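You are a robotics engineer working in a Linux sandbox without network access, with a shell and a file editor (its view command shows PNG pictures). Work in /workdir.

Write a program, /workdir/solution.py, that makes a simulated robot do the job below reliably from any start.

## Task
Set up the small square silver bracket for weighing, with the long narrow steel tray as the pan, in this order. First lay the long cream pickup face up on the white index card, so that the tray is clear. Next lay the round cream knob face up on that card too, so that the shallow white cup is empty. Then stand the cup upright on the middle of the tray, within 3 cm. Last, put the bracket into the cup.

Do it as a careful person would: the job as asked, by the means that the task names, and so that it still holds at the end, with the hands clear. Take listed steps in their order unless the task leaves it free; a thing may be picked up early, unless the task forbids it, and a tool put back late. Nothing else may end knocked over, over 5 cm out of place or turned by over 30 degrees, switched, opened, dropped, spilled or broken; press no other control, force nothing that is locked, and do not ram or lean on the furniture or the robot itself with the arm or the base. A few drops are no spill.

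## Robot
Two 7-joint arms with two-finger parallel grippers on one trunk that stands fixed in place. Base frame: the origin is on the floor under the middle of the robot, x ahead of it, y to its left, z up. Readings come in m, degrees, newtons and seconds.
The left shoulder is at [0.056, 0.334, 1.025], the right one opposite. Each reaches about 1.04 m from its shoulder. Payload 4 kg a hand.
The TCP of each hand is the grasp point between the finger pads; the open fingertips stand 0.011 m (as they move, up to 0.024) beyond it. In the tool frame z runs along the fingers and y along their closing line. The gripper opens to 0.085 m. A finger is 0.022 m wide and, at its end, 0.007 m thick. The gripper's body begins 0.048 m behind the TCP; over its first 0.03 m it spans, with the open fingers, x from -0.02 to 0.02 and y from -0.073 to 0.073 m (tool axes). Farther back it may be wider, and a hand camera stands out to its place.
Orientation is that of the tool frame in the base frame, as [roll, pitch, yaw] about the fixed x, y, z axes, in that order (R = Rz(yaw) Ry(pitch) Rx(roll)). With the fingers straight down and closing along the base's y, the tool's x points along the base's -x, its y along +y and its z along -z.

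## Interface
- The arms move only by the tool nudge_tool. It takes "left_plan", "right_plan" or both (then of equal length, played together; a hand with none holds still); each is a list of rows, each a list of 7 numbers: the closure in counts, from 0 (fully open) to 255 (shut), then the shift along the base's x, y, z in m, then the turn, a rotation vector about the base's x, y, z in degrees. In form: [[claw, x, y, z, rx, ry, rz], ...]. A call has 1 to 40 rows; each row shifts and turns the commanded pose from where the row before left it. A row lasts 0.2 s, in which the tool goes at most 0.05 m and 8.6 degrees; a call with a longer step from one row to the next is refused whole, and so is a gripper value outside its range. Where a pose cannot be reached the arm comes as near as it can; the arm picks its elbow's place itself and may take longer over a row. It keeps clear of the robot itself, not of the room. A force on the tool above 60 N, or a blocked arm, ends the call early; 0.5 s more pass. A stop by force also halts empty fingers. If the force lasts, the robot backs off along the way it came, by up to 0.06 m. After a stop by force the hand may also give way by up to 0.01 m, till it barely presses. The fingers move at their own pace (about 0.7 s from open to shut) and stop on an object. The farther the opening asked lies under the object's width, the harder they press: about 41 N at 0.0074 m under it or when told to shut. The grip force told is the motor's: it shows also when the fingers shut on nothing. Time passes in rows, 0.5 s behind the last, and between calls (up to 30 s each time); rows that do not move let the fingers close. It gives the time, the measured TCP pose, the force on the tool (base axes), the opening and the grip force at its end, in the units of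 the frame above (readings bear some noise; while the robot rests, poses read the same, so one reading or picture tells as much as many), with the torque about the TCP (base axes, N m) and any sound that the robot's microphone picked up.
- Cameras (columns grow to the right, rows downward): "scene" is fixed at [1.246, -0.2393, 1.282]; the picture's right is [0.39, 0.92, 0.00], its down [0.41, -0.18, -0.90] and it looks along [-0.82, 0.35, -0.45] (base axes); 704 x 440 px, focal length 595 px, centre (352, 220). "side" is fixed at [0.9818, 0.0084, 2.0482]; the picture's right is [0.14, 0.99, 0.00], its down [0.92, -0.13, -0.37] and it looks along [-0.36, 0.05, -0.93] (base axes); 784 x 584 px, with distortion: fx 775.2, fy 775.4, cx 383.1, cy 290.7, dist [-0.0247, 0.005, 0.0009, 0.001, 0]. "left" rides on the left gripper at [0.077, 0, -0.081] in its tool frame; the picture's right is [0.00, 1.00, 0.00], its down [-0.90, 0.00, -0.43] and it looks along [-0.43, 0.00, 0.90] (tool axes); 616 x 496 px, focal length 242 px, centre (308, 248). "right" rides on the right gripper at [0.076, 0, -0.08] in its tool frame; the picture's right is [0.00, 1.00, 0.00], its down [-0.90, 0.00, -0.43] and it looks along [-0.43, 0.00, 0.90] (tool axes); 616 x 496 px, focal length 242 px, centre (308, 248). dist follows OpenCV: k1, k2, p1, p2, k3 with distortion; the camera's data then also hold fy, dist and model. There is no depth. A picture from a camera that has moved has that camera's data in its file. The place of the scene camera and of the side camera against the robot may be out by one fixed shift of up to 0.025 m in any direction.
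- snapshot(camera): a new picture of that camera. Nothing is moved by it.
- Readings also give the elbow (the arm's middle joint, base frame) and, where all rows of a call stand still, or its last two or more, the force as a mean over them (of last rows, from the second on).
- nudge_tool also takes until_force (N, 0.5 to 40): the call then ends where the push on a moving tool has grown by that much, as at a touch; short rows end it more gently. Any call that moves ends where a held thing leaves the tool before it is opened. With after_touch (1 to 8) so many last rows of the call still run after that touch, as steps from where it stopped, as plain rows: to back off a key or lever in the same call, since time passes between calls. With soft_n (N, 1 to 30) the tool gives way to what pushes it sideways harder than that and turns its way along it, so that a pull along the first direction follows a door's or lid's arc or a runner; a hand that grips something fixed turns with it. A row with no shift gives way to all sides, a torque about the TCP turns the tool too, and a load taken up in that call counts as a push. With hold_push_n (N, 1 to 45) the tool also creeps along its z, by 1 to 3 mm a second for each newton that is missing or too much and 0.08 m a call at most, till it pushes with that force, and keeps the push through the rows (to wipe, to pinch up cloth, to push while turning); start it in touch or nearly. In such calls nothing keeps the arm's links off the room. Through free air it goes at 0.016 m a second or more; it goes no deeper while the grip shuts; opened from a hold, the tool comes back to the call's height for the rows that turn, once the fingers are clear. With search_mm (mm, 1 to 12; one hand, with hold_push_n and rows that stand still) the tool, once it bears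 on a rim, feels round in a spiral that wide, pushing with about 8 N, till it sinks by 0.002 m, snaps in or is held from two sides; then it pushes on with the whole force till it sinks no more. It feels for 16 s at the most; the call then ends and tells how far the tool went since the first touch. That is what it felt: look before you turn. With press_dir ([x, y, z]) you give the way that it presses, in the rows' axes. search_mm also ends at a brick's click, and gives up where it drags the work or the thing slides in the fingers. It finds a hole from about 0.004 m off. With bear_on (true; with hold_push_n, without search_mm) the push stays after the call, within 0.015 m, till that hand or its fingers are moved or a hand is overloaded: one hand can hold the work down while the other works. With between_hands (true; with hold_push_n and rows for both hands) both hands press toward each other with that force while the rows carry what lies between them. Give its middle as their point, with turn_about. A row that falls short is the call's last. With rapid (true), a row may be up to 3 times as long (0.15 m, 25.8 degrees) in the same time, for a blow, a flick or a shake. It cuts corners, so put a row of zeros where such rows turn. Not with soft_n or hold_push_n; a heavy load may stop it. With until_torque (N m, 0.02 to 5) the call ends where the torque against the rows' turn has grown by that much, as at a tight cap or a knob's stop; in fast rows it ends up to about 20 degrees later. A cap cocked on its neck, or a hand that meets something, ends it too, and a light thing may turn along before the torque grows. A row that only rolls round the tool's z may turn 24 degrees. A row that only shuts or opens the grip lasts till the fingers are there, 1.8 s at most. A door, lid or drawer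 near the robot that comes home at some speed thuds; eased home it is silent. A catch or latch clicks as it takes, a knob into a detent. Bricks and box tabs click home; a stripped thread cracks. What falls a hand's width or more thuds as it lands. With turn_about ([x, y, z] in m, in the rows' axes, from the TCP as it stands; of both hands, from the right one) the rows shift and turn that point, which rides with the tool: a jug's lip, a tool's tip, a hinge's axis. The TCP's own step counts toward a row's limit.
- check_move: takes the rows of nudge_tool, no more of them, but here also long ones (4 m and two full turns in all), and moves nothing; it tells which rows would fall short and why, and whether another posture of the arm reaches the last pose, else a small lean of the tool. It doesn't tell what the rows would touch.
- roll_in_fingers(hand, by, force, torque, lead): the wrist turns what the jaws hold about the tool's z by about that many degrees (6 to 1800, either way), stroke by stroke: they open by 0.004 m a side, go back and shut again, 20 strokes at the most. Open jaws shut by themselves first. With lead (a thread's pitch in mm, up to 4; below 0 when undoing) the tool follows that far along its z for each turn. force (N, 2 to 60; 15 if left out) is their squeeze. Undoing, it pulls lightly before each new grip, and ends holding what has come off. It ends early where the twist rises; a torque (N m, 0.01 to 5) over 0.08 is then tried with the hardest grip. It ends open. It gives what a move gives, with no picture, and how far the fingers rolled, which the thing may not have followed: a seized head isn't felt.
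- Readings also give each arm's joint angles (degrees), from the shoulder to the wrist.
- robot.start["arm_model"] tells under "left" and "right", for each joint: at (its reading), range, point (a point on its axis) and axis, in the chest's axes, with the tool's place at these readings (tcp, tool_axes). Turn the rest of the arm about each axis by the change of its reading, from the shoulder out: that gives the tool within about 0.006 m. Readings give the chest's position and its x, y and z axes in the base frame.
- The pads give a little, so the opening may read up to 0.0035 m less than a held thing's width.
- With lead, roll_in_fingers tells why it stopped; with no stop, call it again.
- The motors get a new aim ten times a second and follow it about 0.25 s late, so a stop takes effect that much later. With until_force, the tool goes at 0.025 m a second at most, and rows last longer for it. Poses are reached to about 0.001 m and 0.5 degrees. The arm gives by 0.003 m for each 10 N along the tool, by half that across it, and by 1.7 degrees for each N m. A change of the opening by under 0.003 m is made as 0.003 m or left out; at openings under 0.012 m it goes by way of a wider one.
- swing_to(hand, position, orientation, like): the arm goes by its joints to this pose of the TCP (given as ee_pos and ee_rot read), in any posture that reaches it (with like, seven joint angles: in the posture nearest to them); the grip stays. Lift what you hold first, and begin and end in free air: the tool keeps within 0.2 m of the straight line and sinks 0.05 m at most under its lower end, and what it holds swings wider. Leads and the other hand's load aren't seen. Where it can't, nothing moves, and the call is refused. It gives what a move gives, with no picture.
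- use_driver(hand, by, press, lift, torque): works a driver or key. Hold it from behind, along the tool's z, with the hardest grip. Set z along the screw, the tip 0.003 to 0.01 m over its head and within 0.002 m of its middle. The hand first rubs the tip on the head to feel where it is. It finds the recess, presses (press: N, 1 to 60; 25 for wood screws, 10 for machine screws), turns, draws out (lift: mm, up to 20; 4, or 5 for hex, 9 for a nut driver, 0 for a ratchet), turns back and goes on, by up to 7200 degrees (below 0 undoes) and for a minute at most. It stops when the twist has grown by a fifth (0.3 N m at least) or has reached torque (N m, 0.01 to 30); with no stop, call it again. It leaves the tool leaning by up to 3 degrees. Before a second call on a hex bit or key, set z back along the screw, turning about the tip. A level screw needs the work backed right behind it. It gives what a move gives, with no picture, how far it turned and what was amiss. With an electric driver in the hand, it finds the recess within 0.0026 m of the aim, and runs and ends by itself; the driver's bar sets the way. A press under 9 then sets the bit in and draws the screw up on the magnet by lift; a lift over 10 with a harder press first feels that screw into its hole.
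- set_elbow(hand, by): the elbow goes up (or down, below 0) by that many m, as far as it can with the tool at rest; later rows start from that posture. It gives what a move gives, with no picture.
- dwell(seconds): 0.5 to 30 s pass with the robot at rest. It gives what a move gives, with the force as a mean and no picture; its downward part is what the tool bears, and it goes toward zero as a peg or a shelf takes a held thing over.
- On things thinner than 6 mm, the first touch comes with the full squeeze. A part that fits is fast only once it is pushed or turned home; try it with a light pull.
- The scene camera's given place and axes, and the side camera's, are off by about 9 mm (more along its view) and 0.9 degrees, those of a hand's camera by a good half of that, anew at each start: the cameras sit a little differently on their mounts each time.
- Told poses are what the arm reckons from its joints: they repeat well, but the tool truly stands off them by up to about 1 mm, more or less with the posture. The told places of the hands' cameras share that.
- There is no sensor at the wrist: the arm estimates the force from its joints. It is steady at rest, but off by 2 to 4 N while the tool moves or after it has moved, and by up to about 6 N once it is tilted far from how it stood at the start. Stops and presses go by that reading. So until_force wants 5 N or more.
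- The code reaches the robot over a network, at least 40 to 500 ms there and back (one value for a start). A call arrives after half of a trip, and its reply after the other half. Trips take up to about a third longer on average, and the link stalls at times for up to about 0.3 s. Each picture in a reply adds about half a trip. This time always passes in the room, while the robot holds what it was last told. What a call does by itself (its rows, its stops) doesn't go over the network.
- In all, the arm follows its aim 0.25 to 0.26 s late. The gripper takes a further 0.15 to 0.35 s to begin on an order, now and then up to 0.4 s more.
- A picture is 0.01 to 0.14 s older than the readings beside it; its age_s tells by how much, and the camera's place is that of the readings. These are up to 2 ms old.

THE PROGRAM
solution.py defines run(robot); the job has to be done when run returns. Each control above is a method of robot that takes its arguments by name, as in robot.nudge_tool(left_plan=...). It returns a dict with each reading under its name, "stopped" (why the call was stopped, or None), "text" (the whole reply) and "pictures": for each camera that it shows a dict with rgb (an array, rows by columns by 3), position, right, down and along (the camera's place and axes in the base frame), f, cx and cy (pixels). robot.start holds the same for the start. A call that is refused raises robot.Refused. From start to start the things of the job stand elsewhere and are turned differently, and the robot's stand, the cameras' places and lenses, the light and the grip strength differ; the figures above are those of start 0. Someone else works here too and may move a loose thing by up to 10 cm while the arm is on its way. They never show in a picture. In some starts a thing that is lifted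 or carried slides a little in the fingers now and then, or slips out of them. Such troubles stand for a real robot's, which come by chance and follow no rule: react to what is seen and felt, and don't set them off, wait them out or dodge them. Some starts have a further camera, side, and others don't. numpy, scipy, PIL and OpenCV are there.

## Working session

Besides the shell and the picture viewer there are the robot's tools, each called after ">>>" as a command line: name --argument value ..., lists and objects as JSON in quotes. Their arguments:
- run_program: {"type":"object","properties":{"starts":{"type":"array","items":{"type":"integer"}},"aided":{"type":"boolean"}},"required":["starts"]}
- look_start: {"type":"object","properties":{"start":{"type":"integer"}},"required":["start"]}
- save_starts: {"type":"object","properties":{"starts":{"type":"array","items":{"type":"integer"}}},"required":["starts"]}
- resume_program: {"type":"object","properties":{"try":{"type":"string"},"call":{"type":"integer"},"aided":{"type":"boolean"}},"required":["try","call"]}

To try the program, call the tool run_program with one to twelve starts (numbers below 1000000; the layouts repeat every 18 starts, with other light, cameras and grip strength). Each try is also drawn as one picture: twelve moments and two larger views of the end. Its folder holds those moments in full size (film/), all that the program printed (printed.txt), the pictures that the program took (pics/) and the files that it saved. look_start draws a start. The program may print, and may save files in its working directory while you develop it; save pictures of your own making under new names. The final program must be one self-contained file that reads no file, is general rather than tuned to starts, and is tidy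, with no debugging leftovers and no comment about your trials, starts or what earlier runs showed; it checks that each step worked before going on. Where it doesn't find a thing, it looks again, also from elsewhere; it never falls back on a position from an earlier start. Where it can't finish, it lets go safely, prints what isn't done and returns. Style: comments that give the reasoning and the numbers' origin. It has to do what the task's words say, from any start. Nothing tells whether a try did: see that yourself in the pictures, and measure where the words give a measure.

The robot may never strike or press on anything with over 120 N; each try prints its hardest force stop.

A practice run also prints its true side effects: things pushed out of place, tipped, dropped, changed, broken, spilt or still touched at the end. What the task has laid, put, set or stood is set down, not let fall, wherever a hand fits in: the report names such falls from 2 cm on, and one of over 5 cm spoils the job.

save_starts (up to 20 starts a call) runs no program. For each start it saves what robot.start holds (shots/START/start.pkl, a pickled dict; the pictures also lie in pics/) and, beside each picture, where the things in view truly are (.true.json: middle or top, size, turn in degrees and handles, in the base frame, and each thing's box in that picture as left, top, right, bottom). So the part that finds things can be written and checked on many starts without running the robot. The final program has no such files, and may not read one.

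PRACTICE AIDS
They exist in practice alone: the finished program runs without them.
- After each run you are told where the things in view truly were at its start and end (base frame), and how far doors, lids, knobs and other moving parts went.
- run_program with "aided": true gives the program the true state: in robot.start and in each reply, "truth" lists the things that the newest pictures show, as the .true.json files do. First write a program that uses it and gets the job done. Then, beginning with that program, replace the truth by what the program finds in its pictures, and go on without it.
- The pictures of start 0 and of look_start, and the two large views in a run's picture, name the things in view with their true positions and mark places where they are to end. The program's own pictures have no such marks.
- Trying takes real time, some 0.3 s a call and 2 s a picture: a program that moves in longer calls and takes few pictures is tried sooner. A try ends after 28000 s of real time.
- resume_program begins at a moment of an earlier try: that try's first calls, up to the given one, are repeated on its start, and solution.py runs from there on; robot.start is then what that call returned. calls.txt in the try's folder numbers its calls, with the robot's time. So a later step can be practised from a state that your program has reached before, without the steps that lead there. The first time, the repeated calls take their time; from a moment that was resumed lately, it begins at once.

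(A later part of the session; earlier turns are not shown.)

```bash
cd /workdir && cat src/g_job.py
```

```text
# ------------------------------------------------------------------ the job

STEPS = {"pickup": "lay the pickup face up on the card",
         "knob": "lay the knob face up on the card",
         "cup": "stand the cup on the middle of the tray",
         "bracket": "put the bracket into the cup"}
GOES_TO = {"pickup": "card", "knob": "card", "cup": "tray", "bracket": "cup"}
ATTEMPTS = 8        # at each step, counting stops on the way

# Room under a carried thing. It is kept small, so that a thing that slips has
# under 5 cm to fall. The pickup's ends and the cup's far side may hang lower.
CARRY_ROOM = {"pickup": 0.012, "knob": 0.008, "cup": 0.016, "bracket": 0.007}

# Poses of the left hand (x, y, z, heading, lean); the right one mirrors them.
# They stay about as high as the hands start. Wide turns and leans let the
# calibration tell a camera's shift from its tilt and from the bench's height.
ROUND_OF_VIEWS = ((0.62, 0.22, 1.08, 0, 25), (0.66, 0.16, 1.02, -70, 25),
                  (0.66, 0.22, 1.00, -10, 5), (0.66, 0.20, 1.02, 70, 15),
                  (0.60, 0.18, 1.02, -10, 45), (0.50, 0.24, 1.06, 0, 25))
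PARKED = (0.48, 0.42, 1.08, 0, 10)


def mirrored_poses(x, y, z, heading, lean, middle=0.0):
    return {hand: Pose(np.array([x, middle + side * y, z]), side * heading, lean)
            for hand, side in SIDE.items()}


class Job:
    def __init__(self, robot):
        self.arms = Arms(robot)
        self.reach = {hand: Reach(robot.start, hand) for hand in HANDS}
        self.scene = self.planner = None
        self.held = None        # (hand, grip) while the fingers may have something

    # ---- looking

    def views_from(self, poses):
        views = []
        for pose in poses:
            self.arms.go(mirrored_poses(*pose))
            views += [self.arms.view(hand) for hand in HANDS]
        return views

    def prepare(self):
        """Bring the arms into their working posture, calibrate, and find the things."""
        for hand, pose in mirrored_poses(*ROUND_OF_VIEWS[0]).items():
            self.arms.swing(hand, pose)
        views = self.views_from(ROUND_OF_VIEWS)
        self.arms.mount, bench, agreeing = calibrate(views)
        if agreeing < 100:      # a sound calibration has several hundred
            raise Trouble("the bench could not be made out in the pictures")
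        self.scene = Scene(bench)
        self.planner = Planner(self.scene, self.reach)
        self.scene.survey(views)
        # Pictures give the bench's height to 2 mm, which shifts all places by as
        # much. A touch gives it to 0.3 mm, and as the fingers will meet it.
        touches = [z for z in map(self.touch_bench, HANDS) if z and abs(z - bench) < 0.005]
        if touches:
            self.arms.mount, self.scene.bench, _ = calibrate(views, float(np.mean(touches)))
            self.scene.survey(views)

    def touch_bench(self, hand):
        """The height at which the fingertips meet a bare spot, or None."""
        grip = Grip("bracket", lean=15, width=0.02, toe=0.0, contact=0.002)
        spots = [replace(spot, cost=np.linalg.norm(spot.xy - self.reach[hand].shoulder[:2]))
                 for spot in self.scene.bare_spots(grip.kind)]
        cost, spot, heading = self.planner.stance(hand, grip, spots)
        if cost == math.inf:
            return None
        pose = grip.pose(spot.xy, spot.base, heading)
        self.travel(hand, pose.back(HOVER))
        self.arms.claw[hand] = claw_counts(grip.width)
        self.arms.go({hand: pose.up(0.01)}, 0.01)
        touched = self.arms.feel(hand, pose.up(-0.01))
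        return self.arms.pose(hand).tcp[2] - grip.tcp[2] if touched else None

    def overview(self):
        """Find all things anew from above. For what is missing, look closely where
        it was last, and then from all around."""
        scene = self.scene
        self.raise_hands()
        x, y = np.clip(np.mean([thing.xy for thing in scene.things.values()] or [BENCH_MIDDLE], 0),
                       (0.56, -0.1), (0.76, 0.1))
        scene.survey(self.views_from([(x - 0.09, 0.19, 1.06, 0, 25, y),
                                      (x - 0.14, 0.16, 1.00, -10, 40, y)]))
        for kind, thing in list(scene.things.items()):
            for hand, pose in self.close_views(thing.xy):
                if kind in scene.missing:
                    self.travel(hand, pose)
                    scene.search([kind], [self.arms.view(hand)])
        self.raise_hands()
        if scene.missing:
            scene.search(scene.missing, self.views_from(ROUND_OF_VIEWS))

    def close_views(self, xy):
        """Poses that show a place from 20 cm off. Glare differs with the lean."""
        hand = min(HANDS, key=lambda hand: np.linalg.norm(xy - self.reach[hand].shoulder[:2]))
        poses = [Pose(at_height(xy, self.scene.bench + 0.04), float(self.reach[hand].bearing(xy)),
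                      lean).back(HOVER) for lean in (20, 5, 40)]
        return [(hand, pose) for pose in poses
                if self.reach[hand].spare(pose.tcp, pose.heading, pose.lean) > 0]

    def confirm(self, kind, view):
        """Find a thing anew in a close view, or raise Trouble. Returns how far it
        is from where it was thought to be."""
        known, thing = self.scene.things[kind], self.scene.find(kind, [view])
        if thing is None:
            raise Trouble(f"the {kind} is not seen where it was")
        self.scene.things[kind] = thing
        return np.linalg.norm(thing.xy - known.xy)

    # ---- what is asked

    def done(self, kind):
        things = self.scene.things
        if {kind, GOES_TO[kind]} & self.scene.missing:
            return False
        thing, place = things[kind], things[GOES_TO[kind]]
        if kind == "cup":
            # Half of the 3 cm along the tray; across it the cup has to span both rims.
            return bool(np.all(np.abs(place.local(thing.xy)) < (0.015, 0.007)))
        if kind == "bracket":
            return place.outside(thing.xy) < -CUP_WALL
        return place.outside(thing.rim()).max() < 0

    def spots(self, kind):
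        """The places where a thing may end, for the planner to choose from."""
        place = self.scene.things[GOES_TO[kind]]
        if kind in ("cup", "bracket"):
            return [Spot(place.xy, self.scene.base_at(kind, place.xy))]
        if kind == "pickup":
            # Along the card in one half of it, which leaves the other half to the
            # knob. The far half is better, as the hands lean in from the near one.
            spots = [Spot(place.world((u, v)), place.base, place.yaw + turn,
                          0.3 * (place.world((u, v))[0] < place.xy[0]) + abs(turn) / 20)
                     for u in (-0.008, 0.008) for v in (-0.014, 0.014) for turn in (-10, 0, 10)]
            # Where the reach calls for it, aslant toward one end.
            spots += [Spot(place.world((u, 0)), place.base, place.yaw + turn, 0.5 + abs(turn) / 25)
                      for u in (-0.018, 0.018) for turn in (-40, -25, 25, 40)]
        else:
            spots = [Spot(place.world((u, v)), place.base, None, 10 * math.hypot(u, v))
                     for u in np.linspace(-0.036, 0.036, 7) for v in np.linspace(-0.018, 0.018, 5)]

        def room(spot):
            edge = Thing(kind, spot.xy, spot.yaw or 0.0, spot.base).world(OUTLINES[kind][:, :2])
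            return min((other.outside(edge).min() for other in self.scene.others(kind)), default=1)

        return [spot for spot in spots if room(spot) > 0.005]

    # ---- moving

    def raise_hands(self):
        """Draw low hands back along their fingers till the tips clear all things."""
        for hand in HANDS:
            pose = self.arms.pose(hand)
            missing = self.scene.bench + 0.1 - pose.tcp[2]
            if missing > 0.005:
                self.arms.shift(hand, pose.back(missing / math.cos(math.radians(pose.lean))), 0.02)
            self.arms.claw[hand] = 0

    def travel(self, hand, pose):
        """Take one empty hand to a pose above the things and park the other."""
        self.raise_hands()
        other, = set(HANDS) - {hand}
        parked = mirrored_poses(*PARKED)[other]
        if np.linalg.norm(self.arms.pose(other).tcp - parked.tcp) > 0.02:
            self.arms.go({other: parked})
        self.arms.go({hand: pose})

    def pick(self, plan):
        """Take hold of the plan's thing, looking at it twice on the way down.
        False if it turns out to lie elsewhere, which calls for a new plan."""
        arms, scene, hand, grip, kind = self.arms, self.scene, plan.hand, plan.grip, plan.grip.kind

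        def aim():
            thing, heading = scene.things[kind], plan.pick_heading
            if kind not in ROUND:
                heading += wrap(thing.yaw - grip.yaw - heading, 180)
            return grip.pose(thing.xy, thing.base, heading)

        self.travel(hand, aim().back(HOVER))
        if self.confirm(kind, arms.view(hand)) > 0.006:
            return False
        # Stop 12 mm over the thing and its neighbours, for a last look.
        thing = scene.things[kind]
        over = max(scene.ground(thing.xy, kind, 0.04), thing.top) + 0.012 - thing.base - grip.toe
        arms.claw[hand] = claw_counts(grip.opening)
        arms.go({hand: aim().back(over / math.cos(math.radians(grip.lean)))}, 0.012)
        arms.fingers(hand, grip.opening)
        if self.confirm(kind, arms.view(hand)) > 0.006:
            return False

        goal = aim()
        swing = tip_reach(grip.width) - tip_reach(grip.opening)
        # The bracket is too thin for a computed height, so feel for what it lies on.
        if arms.feel(hand, goal.back(-0.008) if kind == "bracket" else goal):
            # The tips swing forward as they close, and must not press then.
            lifted = arms.pose(hand).up(swing + 0.0011)
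            if lifted.tcp[2] - goal.tcp[2] > max(grip.contact - grip.toe, 0.002):
                raise Trouble(f"the fingers met something on their way down to the {kind}")
            arms.settle(hand, lifted)
        self.held = hand, grip
        arms.fingers(hand, grip.width - 0.008)      # 8 mm under gives the full squeeze
        self.check_grip()
        return True

    def check_grip(self):
        hand, grip = self.held
        # The pads give, so the opening may read up to 3.5 mm less than the width.
        if not -0.004 < self.arms.opening(hand) - grip.width < 0.005:
            raise Trouble(f"the {grip.kind} is not squarely between the fingers")

    def carry(self, spot, heading):
        """Take the held thing to above a spot, always just over what lies on the way."""
        (hand, grip), scene = self.held, self.scene
        kind, start = grip.kind, self.arms.pose(hand)
        goal = grip.pose(spot.xy, spot.base, heading)
        line = [start] + start.line_to(goal, start.rows_to(goal, 0.018))
        # The thing's underside and the fingers, seen from the TCP at heading 0.
        load = np.vstack([at_height(OUTLINES[kind][::4, :2] @ turn2(grip.yaw).T, 0.0),
                          grip.fingers()]) - grip.tcp
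        loads = turned(load, [pose.heading for pose in line])
        places = np.array([pose.tcp[:2] for pose in line])
        # The arm rounds its path by about a row, so each height holds a row longer.
        heights = (scene.ground(places[:, None] + loads[..., :2], kind, 0.012)
                   - loads[..., 2]).max(1) + CARRY_ROOM[kind]
        apart = np.abs(np.subtract.outer(*[np.arange(len(line))] * 2))
        heights = (heights - 0.008 * np.maximum(apart - 1, 0)).max(1)
        path = [pose.up(z - pose.tcp[2]) for pose, z in zip(line, heights)]
        self.arms.go_along({hand: start.line_to(path[0], start.rows_to(path[0], 0.008)) + path})
        self.check_grip()
        scene.things[kind] = Thing(kind, spot.xy, heading + grip.yaw, heights[-1] - grip.tcp[2])

    def carry_to(self, spots):
        """Carry the held thing to the best of the spots; None if none is in reach."""
        cost, spot, heading = self.planner.stance(*self.held, spots)
        if cost == math.inf:
            return None
        self.carry(spot, heading)
        return spot

    def set_down(self, spot):
        """Lower the held thing till it rests, let go, and see that it lies there."""
        (hand, grip), things = self.held, self.scene.things
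        pose = self.arms.pose(hand)
        # Aim 2 mm too low, so that it surely rests; the arm gives that much at 6 N.
        self.arms.feel(hand, pose.up(spot.base + grip.tcp[2] - 0.002 - pose.tcp[2]))
        self.let_go()
        things[grip.kind] = replace(things[grip.kind], base=spot.base)
        self.confirm(grip.kind, self.arms.view(hand))

    def let_go(self):
        hand, grip = self.held
        self.arms.fingers(hand, max(grip.opening, self.arms.opening(hand) + GAP))
        self.held = None
        self.arms.shift(hand, self.arms.pose(hand).back(HOVER))
        self.arms.fingers(hand, WIDEST)

    def put_down_here(self):
        """After trouble: lower whatever the fingers may hold till it rests, and let go."""
        if self.held:
            hand, grip = self.held
            pose, things = self.arms.pose(hand), self.scene.things
            things[grip.kind] = replace(
                things[grip.kind], xy=(pose.tcp - turned(grip.tcp, pose.heading)[0])[:2])
            if self.arms.opening(hand) > grip.width - 0.004:
                self.arms.feel(hand, pose.up(self.scene.bench + grip.tcp[2] - pose.tcp[2]))
            self.let_go()

    def deliver(self, spot):
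        """Set the held thing down on its place, following that if it has been moved."""
        (hand, grip), scene = self.held, self.scene
        kind, place = grip.kind, GOES_TO[grip.kind]
        for _ in range(3):
            old = scene.things[place]
            new = scene.find(place, [self.arms.view(hand).behind([scene.things[kind]])])
            if new is None:
                break
            scene.things[place] = new
            if np.linalg.norm(new.world(old.local(spot.xy)) - spot.xy) < 0.004 or \
                    np.abs(new.outside(old.rim())).max() < 0.004:
                self.set_down(spot)
                return
            spot = self.carry_to(self.spots(kind))
            if spot is None:
                break
        # Put it where its place can't have got to, and look afresh.
        spot = self.carry_to([spot for spot in scene.bare_spots(kind)
                              if old.outside(spot.xy) > MOVED + np.max(SHAPES[kind][0])])
        if spot:
            self.set_down(spot)
        raise Trouble(f"the {place} has been moved out of sight or reach")

    def attempt(self, kind):
        """One pick and place toward a step's goal."""
        for name in (kind, GOES_TO[kind]):
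            if name in self.scene.missing:
                raise Trouble(f"the {name} has not been found")
        plan, final = self.planner.best(self.scene.things[kind], self.spots(kind))
        if plan is None:
            raise Trouble(f"no hand can take the {kind} to its place")
        if not self.pick(plan):
            raise Trouble(f"the {kind} has been moved")
        self.carry(plan.spot, plan.place_heading)
        (self.deliver if final else self.set_down)(plan.spot)

    def work(self):
        """Always do the first step that does not hold, till a fresh look shows all done."""
        attempts, fresh = dict.fromkeys(STEPS, 0), True
        while True:
            kind = next((kind for kind in STEPS if not self.done(kind)), None)
            if kind is None and fresh:
                return
            if kind is not None:
                attempts[kind] += 1
                if attempts[kind] > ATTEMPTS:
                    return
                try:
                    self.attempt(kind)
                    fresh = False
                    continue
                except Trouble as trouble:
                    print(f"{STEPS[kind]}: {trouble}")
                    self.put_down_here()
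            self.overview()
            fresh = True


def run(robot):
    job = Job(robot)
    job.prepare()
    job.work()
    left = [words for kind, words in STEPS.items() if not job.done(kind)]
    print("Not done: " + "; ".join(left) if left else "All four steps are done.")
```

```bash
cd /workdir && cat dev/wrap.py dev/off.py dev/summ.py dev/t_show.py dev/build.py dev/t_plan2.py; ls runs | tail -40
```

```text
# ======== dev logging (not in the final program)
import pickle as _pk, traceback as _tb, builtins as _bi
np.set_printoptions(precision=4,suppress=True,linewidth=200)
_N={'card':'white index card','tray':'steel iron tray','cup':'white parts cup','knob':'control knob','pickup':'cream spare pickup','bracket':'jack bracket'}
_S=dict(shots=[],truth={},last=None,job=None,calls=0,tag='cal',finds=[],miss=0)
_F=open('log.txt','w')
def _log(*a): _bi.print(f"[{_S['last']['time_s']:5.1f} c{_S['calls']}]",*a,file=_F,flush=True)
def print(*a):
    _log('PRINT',*a)
    if 'has not been found' in str(a):
        _S['miss']+=1
        if _S['miss']>=1: globals()['ATTEMPTS']=0
class _R:
    def __init__(s,r): s._r=r; s.start=r.start; s.Refused=r.Refused; _S['last']=r.start; s._note(r.start)
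    def _note(s,rep):
        if 'left_ee_pos' in rep: _S['last']=rep
        for t in rep.get('truth') or []:
            if 'centre' in t and (t['name'] in _N.values() or 'battery' in t['name']):
                o=_S['truth'].get(t['name']); j=_S['job']
                if o and np.linalg.norm(np.subtract(o['centre'],t['centre']))>0.003 and not (j and j.held and _N[j.held[1].kind]==t['name']):
                    _log('   TRUE MOVE',t['name'],o['centre'],o['yaw'],'->',t['centre'],t['yaw'],'tilt',t['tilt'])
                _S['truth'][t['name']]=t
    def __getattr__(s,n):
        def f(**k):
            rep=getattr(s._r,n)(**k); _S['calls']+=1; s._note(rep)
            if n=='snapshot':
                c=k['camera']; j=_S['job']
                _S['shots'].append(dict(cam=c,tag=_S['tag'],pic=rep['pictures'][c],rep={a:b for a,b in _S['last'].items() if a not in('pictures','truth','arm_model')},truth=dict(_S['truth'])))
                if j and j.held and _N[j.held[1].kind] in _S['truth']:
                    h,g=j.held; T=_S['truth'][_N[g.kind]]; p=j.arms.pose(h)
                    d=turned(np.array([*T['centre'][:2],T['foot_top_z'][0]])-p.tcp,-p.heading)[0]+g.tcp
                    _log('   INHAND',g.kind,np.round(d*1000,1),'tilt',T['tilt'],'yaw',round(wrap(T['yaw']-p.heading-g.yaw,180)) if g.kind not in ROUND else '')
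            elif rep.get('stopped') and 'as much as was asked' not in rep['stopped']: _log('   STOP:',rep['stopped'][:90],[(_S['last'][h+'_ee_pos'],_S['last'][h+'_wrist_force']) for h in HANDS if h+'_plan' in k])
            if n!='snapshot':
                for l in rep['text'].split('\n'):
                    if not l.startswith(('left','right','time_s','chest','stopped','truth')): _log('   TEXT',l[:200])
            return rep
        return f
def _ts(t):
    if t is None: return 'None'
    s=f'{t.kind} {t.xy} {t.yaw:.0f} b{t.base:.4f} sc{t.score:.2f} seen{t.seen:.2f}'
    T=_S['truth'].get(_N[t.kind])
    if T: s+=f" | err {np.round((t.xy-T['centre'][:2])*1000,1)} dz{(t.base-T['foot_top_z'][0])*1000:.1f} yaw{0 if t.kind in ROUND else wrap(t.yaw-T['yaw'],180):.0f} tilt{T['tilt']}"
    return s
def _hook(cls,name,after=None,before=None):
    if not hasattr(cls,name): return
    f=getattr(cls,name)
    def g(self,*a,**k):
        if before: before(self,*a)
        r=f(self,*a,**k)
        if after: after(self,r,*a)
        return r
    setattr(cls,name,g)
def _tag(t): _S['tag']=t
def _fb(s,kind,views,*a):
    _S['finds'].append(dict(kind=kind,last=len(_S['shots'])-1,n=len(views),bench=s.bench,things={k:(t.xy,t.yaw,t.base) for k,t in s.things.items()},held=_S['job'].held and _S['job'].held[1].kind))
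_hook(Job,'__init__',lambda s,r,*a:_S.update(job=s))
_hook(Scene,'find',lambda s,r,k,v,*a:_log(f"   find#{len(_S['shots'])-1}/{len(v)}",k if r is None else '',_ts(r)),before=_fb)
_hook(Planner,'best',lambda s,r,*a:_log('PLAN',r[1],r[0] and (r[0].hand,r[0].grip.kind,'lean',r[0].grip.lean,'toe',round(r[0].grip.toe,4),'yaw',r[0].grip.yaw,'gap',r[0].grip.gap,'ahead',r[0].grip.ahead,'h',round(r[0].pick_heading),round(r[0].place_heading),r[0].spot.xy,round(float(r[0].cost),2))))
_hook(Job,'pick',before=lambda s,p:_tag('pick '+p.grip.kind))
_hook(Job,'carry',before=lambda s,*a:_tag('carry '+s.held[1].kind))
_hook(Job,'set_down',before=lambda s,*a:_tag('laid '+s.held[1].kind))
_hook(Job,'overview',before=lambda s,*a:_tag('overview'))
_hook(Job,'touch_bench',lambda s,r,h:_log('TOUCH',h,r and round(r,4),'visual',round(s.scene.bench,4),s.arms.pose(h).tcp))
_hook(Job,'check_grip',before=lambda s:_log('   grip',s.arms.opening(s.held[0]),s.arms.readings[s.held[0]+'_finger_force'],s.arms.pose(s.held[0]).tcp))
_hook(Arms,'feel',lambda s,r,*a:_log('   feel',r,'above goal',round((s.pose(a[0]).tcp[2]-a[1].tcp[2])*1000,1),s.readings[a[0]+'_wrist_force']))
_hook(Job,'prepare',lambda s,r:_pk.dump((s.arms.mount,s.scene.bench),open('cal.pkl','wb')))
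_run=run
def run(robot):
    try: _run(_R(robot))
    except Exception: _log(_tb.format_exc()); raise
    finally:
        _pk.dump(_S['shots'],open('shots.pkl','wb')); _pk.dump(_S['finds'],open('finds.pkl','wb'))
import pickle,glob,time,sys,os
ns={}
src=''.join(open(f).read() for f in sorted(glob.glob('/workdir/src/*.py')))
exec(compile(src,'lib','exec'),globals())
np.set_printoptions(precision=2,suppress=True,linewidth=200)
def mkview(s):
    h=s['cam']; r=s['rep']
    v=View(h,s['pic'],np.array(r[h+'_ee_pos']),Rotation.from_euler('xyz',r[h+'_ee_rot'],degrees=True).as_matrix(),r[h+'_opening'])
    v.tag=s['tag']; v.truth=s.get('truth'); return v
def load(run):
    return [mkview(s) for s in pickle.load(open(run+'/shots.pkl','rb')) if s['cam'] in HANDS]
NAMES={'card':'white index card','tray':'steel iron tray','cup':'white parts cup','knob':'control knob','pickup':'cream spare pickup','bracket':'jack bracket'}
def loadc(run):
    V=load(run); m,z=pickle.load(open(run+'/cal.pkl','rb'))
    for v in V: v.correct(m[v.hand])
    return V,z
def tile(ims,n):
    ims=list(ims)
    while len(ims)%n: ims.append(ims[0]*0)
    return np.vstack([np.hstack(ims[i:i+n]) for i in range(0,len(ims),n)])
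import sys,re,glob
for pat in sys.argv[1:]:
  for d in sorted(glob.glob(f'/workdir/runs/{pat}*'),key=lambda s:(s.split('start')[0],int(s.split('start')[1]))):
    L=open(d+'/log.txt').read().split('\n'); print('==',d.split('/')[-1],end=' ')
    print(' '.join(f"T{(float(m[1])-.8)*1000:.1f}/v{(float(m[2])-.8)*1000:.1f}" for m in (re.search(r'TOUCH \w+ ([\d.]+) visual ([\d.]+)',l) for l in L) if m), '|', ' '.join(f"{m[1][:2]}{m[2]}t{m[3]}" .replace(' ','') if 0 else f"{m[1][:2]}:{','.join(str(round(float(x))) for x in m[2].split())}t{m[3]}" for m in (re.search(r'INHAND (\w+) \[(.*)\] tilt (\d+)',l) for l in L) if m))
    for l in L:
        if re.search('PRINT|STOP|TRUE MOVE|TEXT|Error|Traceback|None',l): print('   ',re.sub(r'; the commanded.*?\[\(',' [',l)[:170])
exec(open('/workdir/dev/off.py').read())
run=sys.argv[1]; idx=[int(a) for a in sys.argv[2].split(',')]; n=int(sys.argv[3]) if len(sys.argv)>3 else 3
V=load(run); ims=[]
for i in idx:
    im=V[i].rgb[:,:,::-1].copy(); cv2.putText(im,f'{i} {V[i].tag}',(5,18),0,0.6,(0,255,255),1); ims.append(im)
cv2.imwrite('/workdir/pics/show.png',tile(ims,n))
import glob,sys
s=''.join(open(f).read() for f in sorted(glob.glob('/workdir/src/*.py')))
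for a in sys.argv[1:]: s+=open(f'/workdir/dev/{ {"dev":"wrap"}.get(a,a)}.py').read()
compile(s,'solution.py','exec'); open('/workdir/solution.py','w').write(s)
exec(open('/workdir/dev/off.py').read())
import json
class RB: pass
def job_for(start,mods={}):
    rb=RB(); rb.start=pickle.load(open(f'/workdir/shots/{start}/start.pkl','rb'))
    T={}
    for f in glob.glob(f'/workdir/shots/{start}/pics/*.true.json'):
        d=json.load(open(f)); d=d if isinstance(d,list) else d.get('things',d)
        for t in d:
            if 'centre' in t: T[t['name']]=t
    c=T[NAMES['card']]['centre']
    T.setdefault(NAMES['tray'],dict(centre=[c[0],c[1]+0.27],yaw=-90))
    for k in('cup','knob'): T.setdefault(NAMES[k],dict(centre=[c[0]+0.02,c[1]+0.52],yaw=-90))
    j=Job(rb); j.scene=Scene(0.8); j.planner=Planner(j.scene,j.reach)
    for k,n in NAMES.items():
        t=T[n]; j.scene.things[k]=Thing(k,np.array(t['centre'][:2])+mods.get(k,0),t['yaw'],0.804 if k in('knob','pickup') else 0.8)
    P=j.scene.grid.points; tr=T[NAMES['tray']]['centre']; cd=T[NAMES['card']]['centre']
    bat=np.linalg.norm(P-[cd[0]+0.1,cd[1]+0.018],axis=2)-0.028
    j.scene.bare=np.maximum(np.minimum(np.minimum(P[...,0]-tr[0]+0.075,tr[0]+0.23-P[...,0]),bat),0)
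    j.scene.off_clutter=j.scene.bare.copy()
    return j
def sim(j):
    out=[]
    for k in STEPS:
        for _ in range(3):
            t=time.time(); p,final=j.planner.best(j.scene.things[k],j.spots(k)); t=time.time()-t
            if p is None: out.append(f'{k}:NONE'); break
            g=p.grip
            out.append(f"{k[:2]}{'' if final else '>'} {p.hand[0]} l{g.lean} t{g.toe*1000:.0f} y{g.yaw:.0f} c{p.cost:.1f}"+(f' {t:.0f}s' if t>2 else ''))
            j.scene.things[k]=Thing(k,p.spot.xy,p.place_heading+g.yaw,p.spot.base)
            if final: break
    return ' | '.join(out)
if __name__=='__main__':
    for s in range(8,18): print(s,sim(job_for(s)))
    r=job_for(0).reach['left']; print(r.length,r.hand_length)
    d=np.array([0.1,0])
    for s in (8,17):
        for m in ({'tray':d,'pickup':d},{'card':d},{'cup':d,'knob':d},{'bracket':d}): print(s,list(m),sim(job_for(s,m)))
003_start0
004_start0
005_start0
006_start1
006_start16
006_start17
006_start2
006_start3
006_start4
007_start0
007_start1
008_start1
009_start1
010_start17
010_start8
011_start17
012_start15
012_start18
012_start2
012_start3
012_start4
012_start8
013_start10
013_start11
013_start12
013_start13
013_start14
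013_start16
013_start19
013_start21
013_start5
013_start6
013_start7
013_start9
```

```bash
cd /workdir && cat runs/013_start6/log.txt | cut -c1-220 | head -150; ls runs/013_start6
```

```text
[ 34.1 c20]    find#11/12  card [ 0.6551 -0.239 ] 90 b0.7994 sc0.75 seen1.00 | err [0.1 1. ] dz-0.6 yaw0 tilt0
[ 34.1 c20]    find#11/12  tray [0.6555 0.0311] 90 b0.7994 sc0.72 seen1.00 | err [0.5 1.1] dz-0.6 yaw-0 tilt0
[ 34.1 c20]    find#11/12  cup [0.675  0.2814] 0 b0.7994 sc0.73 seen1.00 | err [0.  1.4] dz-0.6 yaw0 tilt0
[ 34.1 c20]    find#11/12  pickup [0.6492 0.1333] 87 b0.8034 sc0.60 seen1.00 | err [0.2 1.3] dz-0.6 yaw-0 tilt0
[ 34.1 c20]    find#11/12  knob [0.6752 0.2813] 0 b0.8034 sc0.71 seen1.00 | err [0.2 1.3] dz-0.6 yaw0 tilt0
[ 34.1 c20]    find#11/12  bracket [ 0.7231 -0.274 ] 117 b0.7994 sc0.81 seen1.00 | err [0.1 1. ] dz-0.6 yaw1 tilt0
[ 61.4 c24]    feel True above goal 11.0 [1.1, -1.8, 0.5]
[ 61.4 c24] TOUCH left 0.8004 visual 0.7994 [0.6399 0.3989 0.8262]
[ 71.9 c29]    feel True above goal 10.9 [-0.9, 0.7, 1.4]
[ 71.9 c29] TOUCH right 0.8003 visual 0.7994 [ 0.6402 -0.3513  0.8261]
[ 71.9 c29]    find#11/12  card [ 0.6551 -0.239 ] 90 b0.8004 sc0.76 seen1.00 | err [0.1 1. ] dz0.4 yaw-0 tilt0
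[ 71.9 c29]    find#11/12  tray [0.6555 0.0311] 90 b0.8004 sc0.72 seen1.00 | err [0.5 1.1] dz0.4 yaw0 tilt0
[ 71.9 c29]    find#11/12  cup [0.6751 0.2813] 0 b0.8004 sc0.73 seen1.00 | err [0.1 1.3] dz0.4 yaw0 tilt0
[ 71.9 c29]    find#11/12  pickup [0.6492 0.1333] 87 b0.8044 sc0.59 seen1.00 | err [0.2 1.3] dz0.4 yaw-0 tilt0
[ 71.9 c29]    find#11/12  knob [0.6753 0.2812] 0 b0.8044 sc0.70 seen1.00 | err [0.3 1.2] dz0.4 yaw0 tilt0
[ 71.9 c29]    find#11/12  bracket [ 0.723  -0.2739] 117 b0.8004 sc0.81 seen1.00 | err [0.  1.1] dz0.4 yaw1 tilt0
[ 71.9 c29] PLAN True ('right', 'pickup', 'lean', 20, 'toe', 0.0092, 'yaw', 0, 'gap', 0.008, 'ahead', 0.0, 'h', 87, 90, array([ 0.6691, -0.231 ]), 3.59)
[ 82.2 c32]    find#12/1  pickup [0.6496 0.1327] 87 b0.8044 sc0.72 seen1.00 | err [0.6 0.7] dz0.4 yaw-0 tilt0
[ 85.4 c35]    find#13/1  pickup [0.6493 0.1327] 86 b0.8044 sc0.66 seen1.00 | err [0.3 0.7] dz0.4 yaw-1 tilt0
[ 89.7 c36]    feel False above goal 0.0 [0.8, 2.0, 0.0]
[ 91.3 c37]    grip 0.018 29.3 [0.6489 0.1314 0.8399]
[ 96.9 c38]    grip 0.018 28.8 [ 0.6696 -0.2312  0.8473]
[ 96.9 c39]    INHAND pickup [-1.1 -0.4  0. ] tilt 0 yaw 0
[ 96.9 c39]    find#14/1  card [ 0.6556 -0.239 ] 90 b0.8004 sc0.90 seen0.46 | err [0.6 1. ] dz0.4 yaw0 tilt0
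[100.0 c40]    feel False above goal 1.9 [-1.7, 1.0, 2.6]
[105.5 c44]    find#15/1  pickup [ 0.6709 -0.2303] 90 b0.8004 sc0.73 seen1.00 | err [0.9 0.7] dz0.4 yaw0 tilt0
[105.5 c44] PLAN True ('left', 'knob', 'lean', 20, 'toe', 0.003, 'yaw', 0.0, 'gap', 0.008, 'ahead', 0, 'h', -5, -28, array([ 0.6376, -0.203 ]), 2.26)
[111.8 c47]    find#16/1  knob [0.6751 0.2814] 0 b0.8044 sc0.86 seen1.00 | err [0.1 1.4] dz0.4 yaw0 tilt0
[114.6 c50]    find#17/1  knob [0.6753 0.2812] 0 b0.8044 sc0.79 seen1.00 | err [0.3 1.2] dz0.4 yaw0 tilt0
[120.7 c51]    feel False above goal -1.5 [1.3, -0.7, 1.1]
[123.0 c52]    grip 0.0236 25.3 [0.6691 0.2811 0.8319]
[130.2 c53]    grip 0.0232 22.5 [ 0.6305 -0.1993  0.8522]
[130.2 c54]    INHAND knob [-1.3 -0.3  0.7] tilt 2 yaw 
[130.2 c54]    find#18/1  card [ 0.6551 -0.239 ] 90 b0.8004 sc0.88 seen0.77 | err [0.1 1. ] dz0.4 yaw0 tilt0
[134.7 c55]    feel False above goal 0.9 [2.3, -2.4, 1.9]
[140.3 c59]    find#19/1  knob [ 0.6364 -0.2011] 0 b0.8004 sc0.74 seen1.00 | err [0.4 0.9] dz0.4 yaw0 tilt0
[140.3 c59] PLAN True ('left', 'cup', 'lean', 0, 'toe', 0.011, 'yaw', 0.0, 'gap', 0.008, 'ahead', 0.0, 'h', -5, -42, array([0.6555, 0.0311]), 0.01)
[143.7 c61]    find#20/1  cup [0.6753 0.2815] 0 b0.8004 sc0.67 seen0.99 | err [0.3 1.5] dz0.4 yaw0 tilt0
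[147.1 c64]    find#21/1  cup [0.675  0.2818] 0 b0.8004 sc0.64 seen0.74 | err [0.  1.8] dz0.4 yaw0 tilt0
[152.1 c65]    feel False above goal -0.5 [0.3, -0.8, -0.2]
[153.9 c66]    grip 0.0052 38.7 [0.6733 0.2385 0.8376]
[158.2 c67]    grip 0.0044 38.2 [ 0.6255 -0.001   0.8597]
[158.2 c68]    INHAND cup [ 0.4 -3.3 -6.9] tilt 5 yaw 
[158.2 c68]    find#22/1  tray [0.6557 0.0316] 90 b0.8004 sc0.85 seen0.51 | err [0.7 1.6] dz0.4 yaw-0 tilt0
[163.1 c69]    feel True above goal 5.6 [1.4, -1.6, 0.8]
[169.0 c73]    find#23/1  cup [0.654  0.0288] 0 b0.8124 sc0.70 seen1.00 | err [1.  0.8] dz0.4 yaw0 tilt0
[169.0 c73] PLAN True ('right', 'bracket', 'lean', 5, 'toe', 0.0011, 'yaw', 90, 'gap', 0.008, 'ahead', 0, 'h', 27, 32, array([0.654 , 0.0288]), 0.45)
[176.1 c76]    find#24/1  bracket [ 0.7234 -0.2742] 117 b0.8004 sc0.85 seen1.00 | err [0.4 0.8] dz0.4 yaw1 tilt0
[178.9 c79]    find#25/1  bracket [ 0.7236 -0.2739] 117 b0.8004 sc0.89 seen1.00 | err [0.6 1.1] dz0.4 yaw1 tilt0
[185.5 c80]    feel True above goal 5.6 [-0.8, 1.2, 1.6]
[189.8 c84]    grip 0.0172 0.4 [ 0.7244 -0.273   0.8287]
[189.8 c84] PRINT put the bracket into the cup: the bracket is not squarely between the fingers
[200.3 c93]    find#29/4  card [ 0.6551 -0.2389] 90 b0.8004 sc0.78 seen1.00 | err [0.1 1.1] dz0.4 yaw0 tilt0
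[200.3 c93]    find#29/4  tray [0.6552 0.0321] 90 b0.8004 sc0.81 seen0.86 | err [0.2 2.1] dz0.4 yaw0 tilt0
[200.3 c93]    find#29/4  cup [0.6528 0.0293] 0 b0.8124 sc0.71 seen1.00 | err [-0.2  1.3] dz0.4 yaw0 tilt0
[200.3 c93]    find#29/4  pickup [ 0.6702 -0.23  ] 90 b0.8004 sc0.69 seen1.00 | err [0.2 1. ] dz0.4 yaw0 tilt0
[200.3 c93]    find#29/4  knob [ 0.6361 -0.2011] 0 b0.8004 sc0.61 seen1.00 | err [0.1 0.9] dz0.4 yaw0 tilt0
[200.3 c93]    find#29/4  bracket [ 0.7223 -0.2719] 117 b0.8004 sc0.80 seen1.00 | err [0.3 1.1] dz0.4 yaw0 tilt0
[200.3 c93] PLAN True ('right', 'bracket', 'lean', 5, 'toe', 0.0011, 'yaw', 90, 'gap', 0.008, 'ahead', 0, 'h', 27, 32, array([0.6528, 0.0293]), 0.45)
[215.4 c96]    find#30/1  bracket [ 0.723  -0.2725] 118 b0.8004 sc0.85 seen1.00 | err [1.  0.5] dz0.4 yaw1 tilt0
[218.7 c99]    find#31/1  bracket [ 0.7229 -0.2726] -63 b0.8004 sc0.89 seen1.00 | err [0.9 0.4] dz0.4 yaw-0 tilt0
[224.7 c100]    feel True above goal 5.3 [-0.7, -0.4, 2.1]
[228.8 c104]    grip 0.0164 0.0 [ 0.725  -0.2711  0.8285]
[228.8 c104] PRINT put the bracket into the cup: the bracket is not squarely between the fingers
[240.6 c113]    find#35/4  card [ 0.6551 -0.2389] 90 b0.8004 sc0.78 seen1.00 | err [0.1 1.1] dz0.4 yaw0 tilt0
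[240.6 c113]    find#35/4  tray [0.6553 0.0316] 90 b0.8004 sc0.80 seen0.86 | err [0.3 1.6] dz0.4 yaw0 tilt0
[240.6 c113]    find#35/4  cup [0.6528 0.0291] 0 b0.8124 sc0.71 seen1.00 | err [-0.2  1.1] dz0.4 yaw0 tilt0
[240.6 c113]    find#35/4  pickup [ 0.6702 -0.23  ] 90 b0.8004 sc0.68 seen1.00 | err [0.2 1. ] dz0.4 yaw-0 tilt0
[240.6 c113]    find#35/4  knob [ 0.636  -0.2012] 0 b0.8004 sc0.62 seen1.00 | err [0.  0.8] dz0.4 yaw0 tilt0
[240.6 c113]    find#35/4  bracket [ 0.7209 -0.2686] 117 b0.8004 sc0.81 seen1.00 | err [-0.1  1.4] dz0.4 yaw0 tilt0
[240.6 c113] PLAN True ('right', 'bracket', 'lean', 5, 'toe', 0.0011, 'yaw', 90, 'gap', 0.008, 'ahead', 0, 'h', 27, 32, array([0.6528, 0.0291]), 0.45)
[255.2 c116]    find#36/1  bracket [ 0.7214 -0.2689] 118 b0.8004 sc0.85 seen1.00 | err [0.4 1.1] dz0.4 yaw1 tilt0
[258.5 c119]    find#37/1  bracket [ 0.7217 -0.2691] 118 b0.8004 sc0.89 seen1.00 | err [0.7 0.9] dz0.4 yaw1 tilt0
[264.9 c120]    feel True above goal 5.3 [-0.9, 0.7, 1.4]
[267.5 c122]    grip 0.024 33.0 [ 0.7232 -0.2671  0.826 ]
[271.3 c123]    STOP: stopped in row 16 (right hand): the held thing left the tool; the commanded pose is now th [([0.6725, -0.0444, 0.8742], [-1.3, -0.2, 0.4])]
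[271.3 c123] PRINT put the bracket into the cup: stopped in row 16 (right hand): the held thing left the tool; the commanded pose is now the measured one
[283.1 c132]    find#41/4  card [ 0.6551 -0.2389] 90 b0.8004 sc0.78 seen1.00 | err [0.1 1.1] dz0.4 yaw0 tilt0
[283.1 c132]    find#41/4  tray [0.6552 0.0316] 90 b0.8004 sc0.79 seen0.86 | err [0.2 1.6] dz0.4 yaw-0 tilt0
[283.1 c132]    find#41/4  cup [0.6527 0.0291] 0 b0.8124 sc0.68 seen1.00 | err [-0.3  1.1] dz0.4 yaw0 tilt0
[283.1 c132]    find#41/4  pickup [ 0.67 -0.23] 90 b0.8004 sc0.65 seen1.00 | err [-0.  1.] dz0.4 yaw-0 tilt0
[283.1 c132]    find#41/4  knob [ 0.6359 -0.2013] 0 b0.8004 sc0.62 seen1.00 | err [-0.1  0.7] dz0.4 yaw0 tilt0
[283.1 c132]    find#41/4 bracket None
[298.7 c135]    find#42/1 bracket None
[300.7 c137]    find#43/1  bracket [ 0.6711 -0.0237] 85 b0.8044 sc0.77 seen1.00 | err [1.1 1.3] dz0.4 yaw-0 tilt180
[300.7 c137] PLAN True ('left', 'bracket', 'lean', 15, 'toe', 0.0011, 'yaw', -20, 'gap', 0.012, 'ahead', 0, 'h', -75, -27, array([0.6527, 0.0291]), 4.08)
[310.4 c140]    find#44/1  bracket [ 0.6705 -0.0233] 85 b0.8044 sc0.75 seen1.00 | err [0.5 1.7] dz0.4 yaw0 tilt180
[313.2 c143]    find#45/1  bracket [ 0.6704 -0.0234] 85 b0.8044 sc0.80 seen1.00 | err [0.4 1.6] dz0.4 yaw-0 tilt180
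[321.8 c144]    feel False above goal 4.1 [0.0, 0.5, 4.0]
[323.6 c145]    TRUE MOVE white parts cup [0.653, 0.028, 0.827] -124.0 -> [0.645, 0.029, 0.827] -125.0 tilt 0
[323.6 c145]    TRUE MOVE steel iron tray [0.655, 0.03, 0.806] -90.0 -> [0.646, 0.029, 0.806] -92.0 tilt 0
[323.6 c145]    grip 0.014 0.9 [ 0.6742 -0.0275  0.8311]
[323.6 c145] PRINT put the bracket into the cup: the bracket is not squarely between the fingers
[335.2 c154]    find#49/4  card [ 0.6551 -0.2384] 90 b0.8004 sc0.78 seen1.00 | err [0.1 1.6] dz0.4 yaw-0 tilt0
[335.2 c154]    find#49/4  tray [0.6466 0.0303] 88 b0.8004 sc0.57 seen0.87 | err [0.6 1.3] dz0.4 yaw0 tilt0
[335.2 c154]    find#49/4  cup [0.6449 0.0301] 0 b0.8124 sc0.68 seen1.00 | err [-0.1  1.1] dz0.4 yaw0 tilt0
[335.2 c154]    find#49/4  pickup [ 0.6703 -0.2299] 90 b0.8004 sc0.66 seen1.00 | err [0.3 1.1] dz0.4 yaw0 tilt0
[335.2 c154]    find#49/4  knob [ 0.6361 -0.2011] 0 b0.8004 sc0.60 seen1.00 | err [0.1 0.9] dz0.4 yaw0 tilt0
[335.2 c154]    find#49/4 bracket None
[350.3 c157]    find#50/1  bracket [ 0.6663 -0.0235] -3 b0.8044 sc0.76 seen1.00 | err [1.3 1.5] dz0.4 yaw89 tilt180
[350.3 c157] PLAN True ('right', 'bracket', 'lean', 5, 'toe', 0.0011, 'yaw', 90, 'gap', 0.004, 'ahead', 0, 'h', 87, 32, array([0.6449, 0.0301]), 1.93)
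[353.0 c159]    find#51/1  bracket [ 0.6668 -0.0228] -1 b0.8044 sc0.62 seen1.00 | err [1.8 2.2] dz0.4 yaw-89 tilt180
[356.3 c162]    find#52/1 bracket None
[356.3 c162] PRINT put the bracket into the cup: the bracket is not seen where it was
[363.8 c169]    find#56/4  card [ 0.6551 -0.2389] 90 b0.8004 sc0.77 seen1.00 | err [0.1 1.1] dz0.4 yaw0 tilt0
[363.8 c169]    find#56/4  tray [0.6462 0.0302] 88 b0.8004 sc0.77 seen0.86 | err [0.2 1.2] dz0.4 yaw0 tilt0
[363.8 c169]    find#56/4  cup [0.6446 0.0298] 0 b0.8124 sc0.69 seen1.00 | err [-0.4  0.8] dz0.4 yaw0 tilt0
[363.8 c169]    find#56/4  pickup [ 0.6698 -0.2301] 90 b0.8004 sc0.66 seen1.00 | err [-0.2  0.9] dz0.4 yaw0 tilt0
[363.8 c169]    find#56/4  knob [ 0.6359 -0.2013] 0 b0.8004 sc0.62 seen1.00 | err [-0.1  0.7] dz0.4 yaw0 tilt0
[363.8 c169]    find#56/4 bracket None
[380.1 c172]    find#57/1  bracket [ 0.6653 -0.0239] 89 b0.8044 sc0.77 seen1.00 | err [0.3 1.1] dz0.4 yaw1 tilt180
[380.1 c172] PLAN True ('left', 'bracket', 'lean', 10, 'toe', 0.0011, 'yaw', 0, 'gap', 0.008, 'ahead', -0.007, 'h', -91, -28, array([0.6446, 0.0298]), 2.73)
[388.3 c175]    find#58/1  bracket [ 0.6653 -0.0236] 88 b0.8044 sc0.82 seen1.00 | err [0.3 1.4] dz0.4 yaw0 tilt180
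[391.5 c178]    find#59/1  bracket [ 0.6656 -0.0237] 87 b0.8044 sc0.85 seen1.00 | err [0.6 1.3] dz0.4 yaw-1 tilt180
[400.1 c179]    feel True above goal 5.2 [1.3, -1.0, 2.4]
[408.6 c183]    grip 0.0228 32.6 [ 0.6646 -0.0345  0.8306]
[412.7 c184]    TRUE MOVE white parts cup [0.643, 0.029, 0.827] -126.0 -> [0.631, 0.029, 0.825] -126.0 tilt 8
[412.7 c184]    grip 0.0144 0.0 [0.6542 0.0248 0.8749]
[412.7 c184] PRINT put the bracket into the cup: the bracket is not squarely between the fingers
[423.0 c193]    find#63/4  card [ 0.6551 -0.239 ] 90 b0.8004 sc0.78 seen1.00 | err [0.1 1. ] dz0.4 yaw0 tilt0
[423.0 c193]    find#63/4  tray [0.6452 0.0299] 88 b0.8004 sc0.76 seen0.86 | err [0.2 1.9] dz0.4 yaw0 tilt0
[423.0 c193]    find#63/4 cup None
[423.0 c193]    find#63/4  pickup [ 0.67   -0.2302] 90 b0.8004 sc0.66 seen1.00 | err [0.  0.8] dz0.4 yaw0 tilt0
[423.0 c193]    find#63/4  knob [ 0.636  -0.2013] 0 b0.8004 sc0.62 seen1.00 | err [0.  0.7] dz0.4 yaw0 tilt0
[423.0 c193]    find#63/4 bracket None
[437.2 c196]    find#64/1  cup [0.6327 0.0304] 0 b0.8124 sc0.66 seen1.00 | err [1.7 1.4] dz11.4 yaw0 tilt8
[438.5 c198]    find#65/1  bracket [ 0.652  -0.0226] 90 b0.8044 sc0.67 seen1.00 | err [-0.   1.4] dz0.4 yaw-1 tilt180
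[438.5 c198] PLAN True ('left', 'cup', 'lean', 0, 'toe', 0.011, 'yaw', 0.0, 'gap', 0.008, 'ahead', 0.0, 'h', -28, -28, array([0.6452, 0.0299]), 0.0)
[440.6 c200]    find#66/1  cup [0.633  0.0296] 0 b0.8124 sc0.68 seen0.99 | err [2.  0.6] dz11.4 yaw0 tilt8
[443.7 c203]    find#67/1  cup [0.6339 0.0286] 0 b0.8124 sc0.57 seen0.75 | err [ 2.9 -0.4] dz11.4 yaw0 tilt8
[449.0 c204]    feel False above goal 0.7 [1.2, 0.5, -0.5]
[450.8 c205]    grip 0.0044 38.2 [ 0.6141 -0.0093  0.8478]
[453.0 c206]    grip 0.0044 38.5 [ 0.6252 -0.0095  0.8641]
[453.0 c207]    INHAND cup [ -0.4  -2.9 -13.3] tilt 8 yaw 
[453.0 c207]    find#68/1  tray [0.646  0.0289] 88 b0.8004 sc0.80 seen0.70 | err [1.  0.9] dz0.4 yaw0 tilt0
[457.8 c208]    feel True above goal 9.9 [2.0, 0.2, 0.5]
[463.6 c212]    find#69/1  cup [0.6429 0.0281] 0 b0.8124 sc0.69 seen1.00 | err [0.9 1.1] dz0.4 yaw0 tilt0
[463.6 c212] PLAN True ('right', 'bracket', 'lean', 5, 'toe', 0.0011, 'yaw', 90, 'gap', 0.008, 'ahead', 0, 'h', 0, 32, array([0.6429, 0.0281]), 1.05)
[470.6 c215]    find#70/1  bracket [ 0.6531 -0.0236] 8 b0.8044 sc0.78 seen1.00 | err [1.1 0.4] dz0.4 yaw-83 tilt180
[475.2 c218]    find#71/1  bracket [ 0.6519 -0.0236] 90 b0.8044 sc0.80 seen1.00 | err [-0.1  0.4] dz0.4 yaw-1 tilt180
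[478.9 c219]    feel True above goal 43.5 [0.0, -0.3, 0.7]
[478.9 c219] PRINT put the bracket into the cup: the fingers met something on their way down to the bracket
[485.9 c226]    find#75/4  card [ 0.6551 -0.239 ] 90 b0.8004 sc0.77 seen1.00 | err [0.1 1. ] dz0.4 yaw-0 tilt0
[485.9 c226]    find#75/4  tray [0.6452 0.03  ] 88 b0.8004 sc0.78 seen0.86 | err [0.2 2. ] dz0.4 yaw0 tilt0
[485.9 c226]    find#75/4  cup [0.6409 0.0293] 0 b0.8124 sc0.69 seen1.00 | err [-0.1  1.3] dz0.4 yaw0 tilt0
[485.9 c226]    find#75/4  pickup [ 0.6701 -0.23  ] 90 b0.8004 sc0.65 seen1.00 | err [0.1 1. ] dz0.4 yaw0 tilt0
[485.9 c226]    find#75/4  knob [ 0.6361 -0.2013] 0 b0.8004 sc0.61 seen1.00 | err [0.1 0.7] dz0.4 yaw0 tilt0
[485.9 c226]    find#75/4 bracket None
[501.8 c229]    find#76/1  bracket [ 0.6518 -0.0224] 100 b0.8044 sc0.89 seen1.00 | err [-0.2  1.6] dz0.4 yaw9 tilt180
[501.8 c229] PLAN True ('right', 'bracket', 'lean', 0, 'toe', 0.0011, 'yaw', 90, 'gap', 0.008, 'ahead', 0, 'h', 10, 32, array([0.6409, 0.0293]), 1.42)
cal.pkl
calls.txt
film
film.png
finds.pkl
log.txt
pics
printed.txt
shots.pkl
solution.py
```

```bash
cd /workdir && sed -n 76,125p runs/013_start6/calls.txt | cut -c1-260
```

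```text
76 176.2 s snapshot
77 177.7 s nudge_tool
78 178.9 s nudge_tool
79 179.1 s snapshot
80 185.5 s nudge_tool
81 186.3 s nudge_tool
82 187.1 s nudge_tool
83 187.9 s nudge_tool
84 189.8 s nudge_tool
85 191.6 s nudge_tool
86 193.6 s nudge_tool
87 195.4 s nudge_tool
88 198.3 s nudge_tool
89 198.4 s snapshot
90 198.6 s snapshot
91 200.3 s nudge_tool
92 200.4 s snapshot
93 200.6 s snapshot
94 213.1 s nudge_tool
95 215.4 s nudge_tool
96 215.5 s snapshot
97 217.5 s nudge_tool
98 218.7 s nudge_tool
99 218.8 s snapshot
100 224.7 s nudge_tool
101 225.5 s nudge_tool
102 226.3 s nudge_tool
103 227.2 s nudge_tool
104 228.8 s nudge_tool
105 230.6 s nudge_tool
106 232.6 s nudge_tool
107 234.7 s nudge_tool
108 238.0 s nudge_tool
109 238.2 s snapshot
110 238.4 s snapshot
111 240.6 s nudge_tool
112 240.8 s snapshot
113 241.0 s snapshot
114 253.1 s nudge_tool
115 255.2 s nudge_tool
116 255.3 s snapshot
117 257.3 s nudge_tool
118 258.5 s nudge_tool
119 258.6 s snapshot
120 264.9 s nudge_tool
121 265.7 s nudge_tool
122 267.5 s nudge_tool
123 271.3 s nudge_tool
124 273.2 s nudge_tool
125 275.2 s nudge_tool
```

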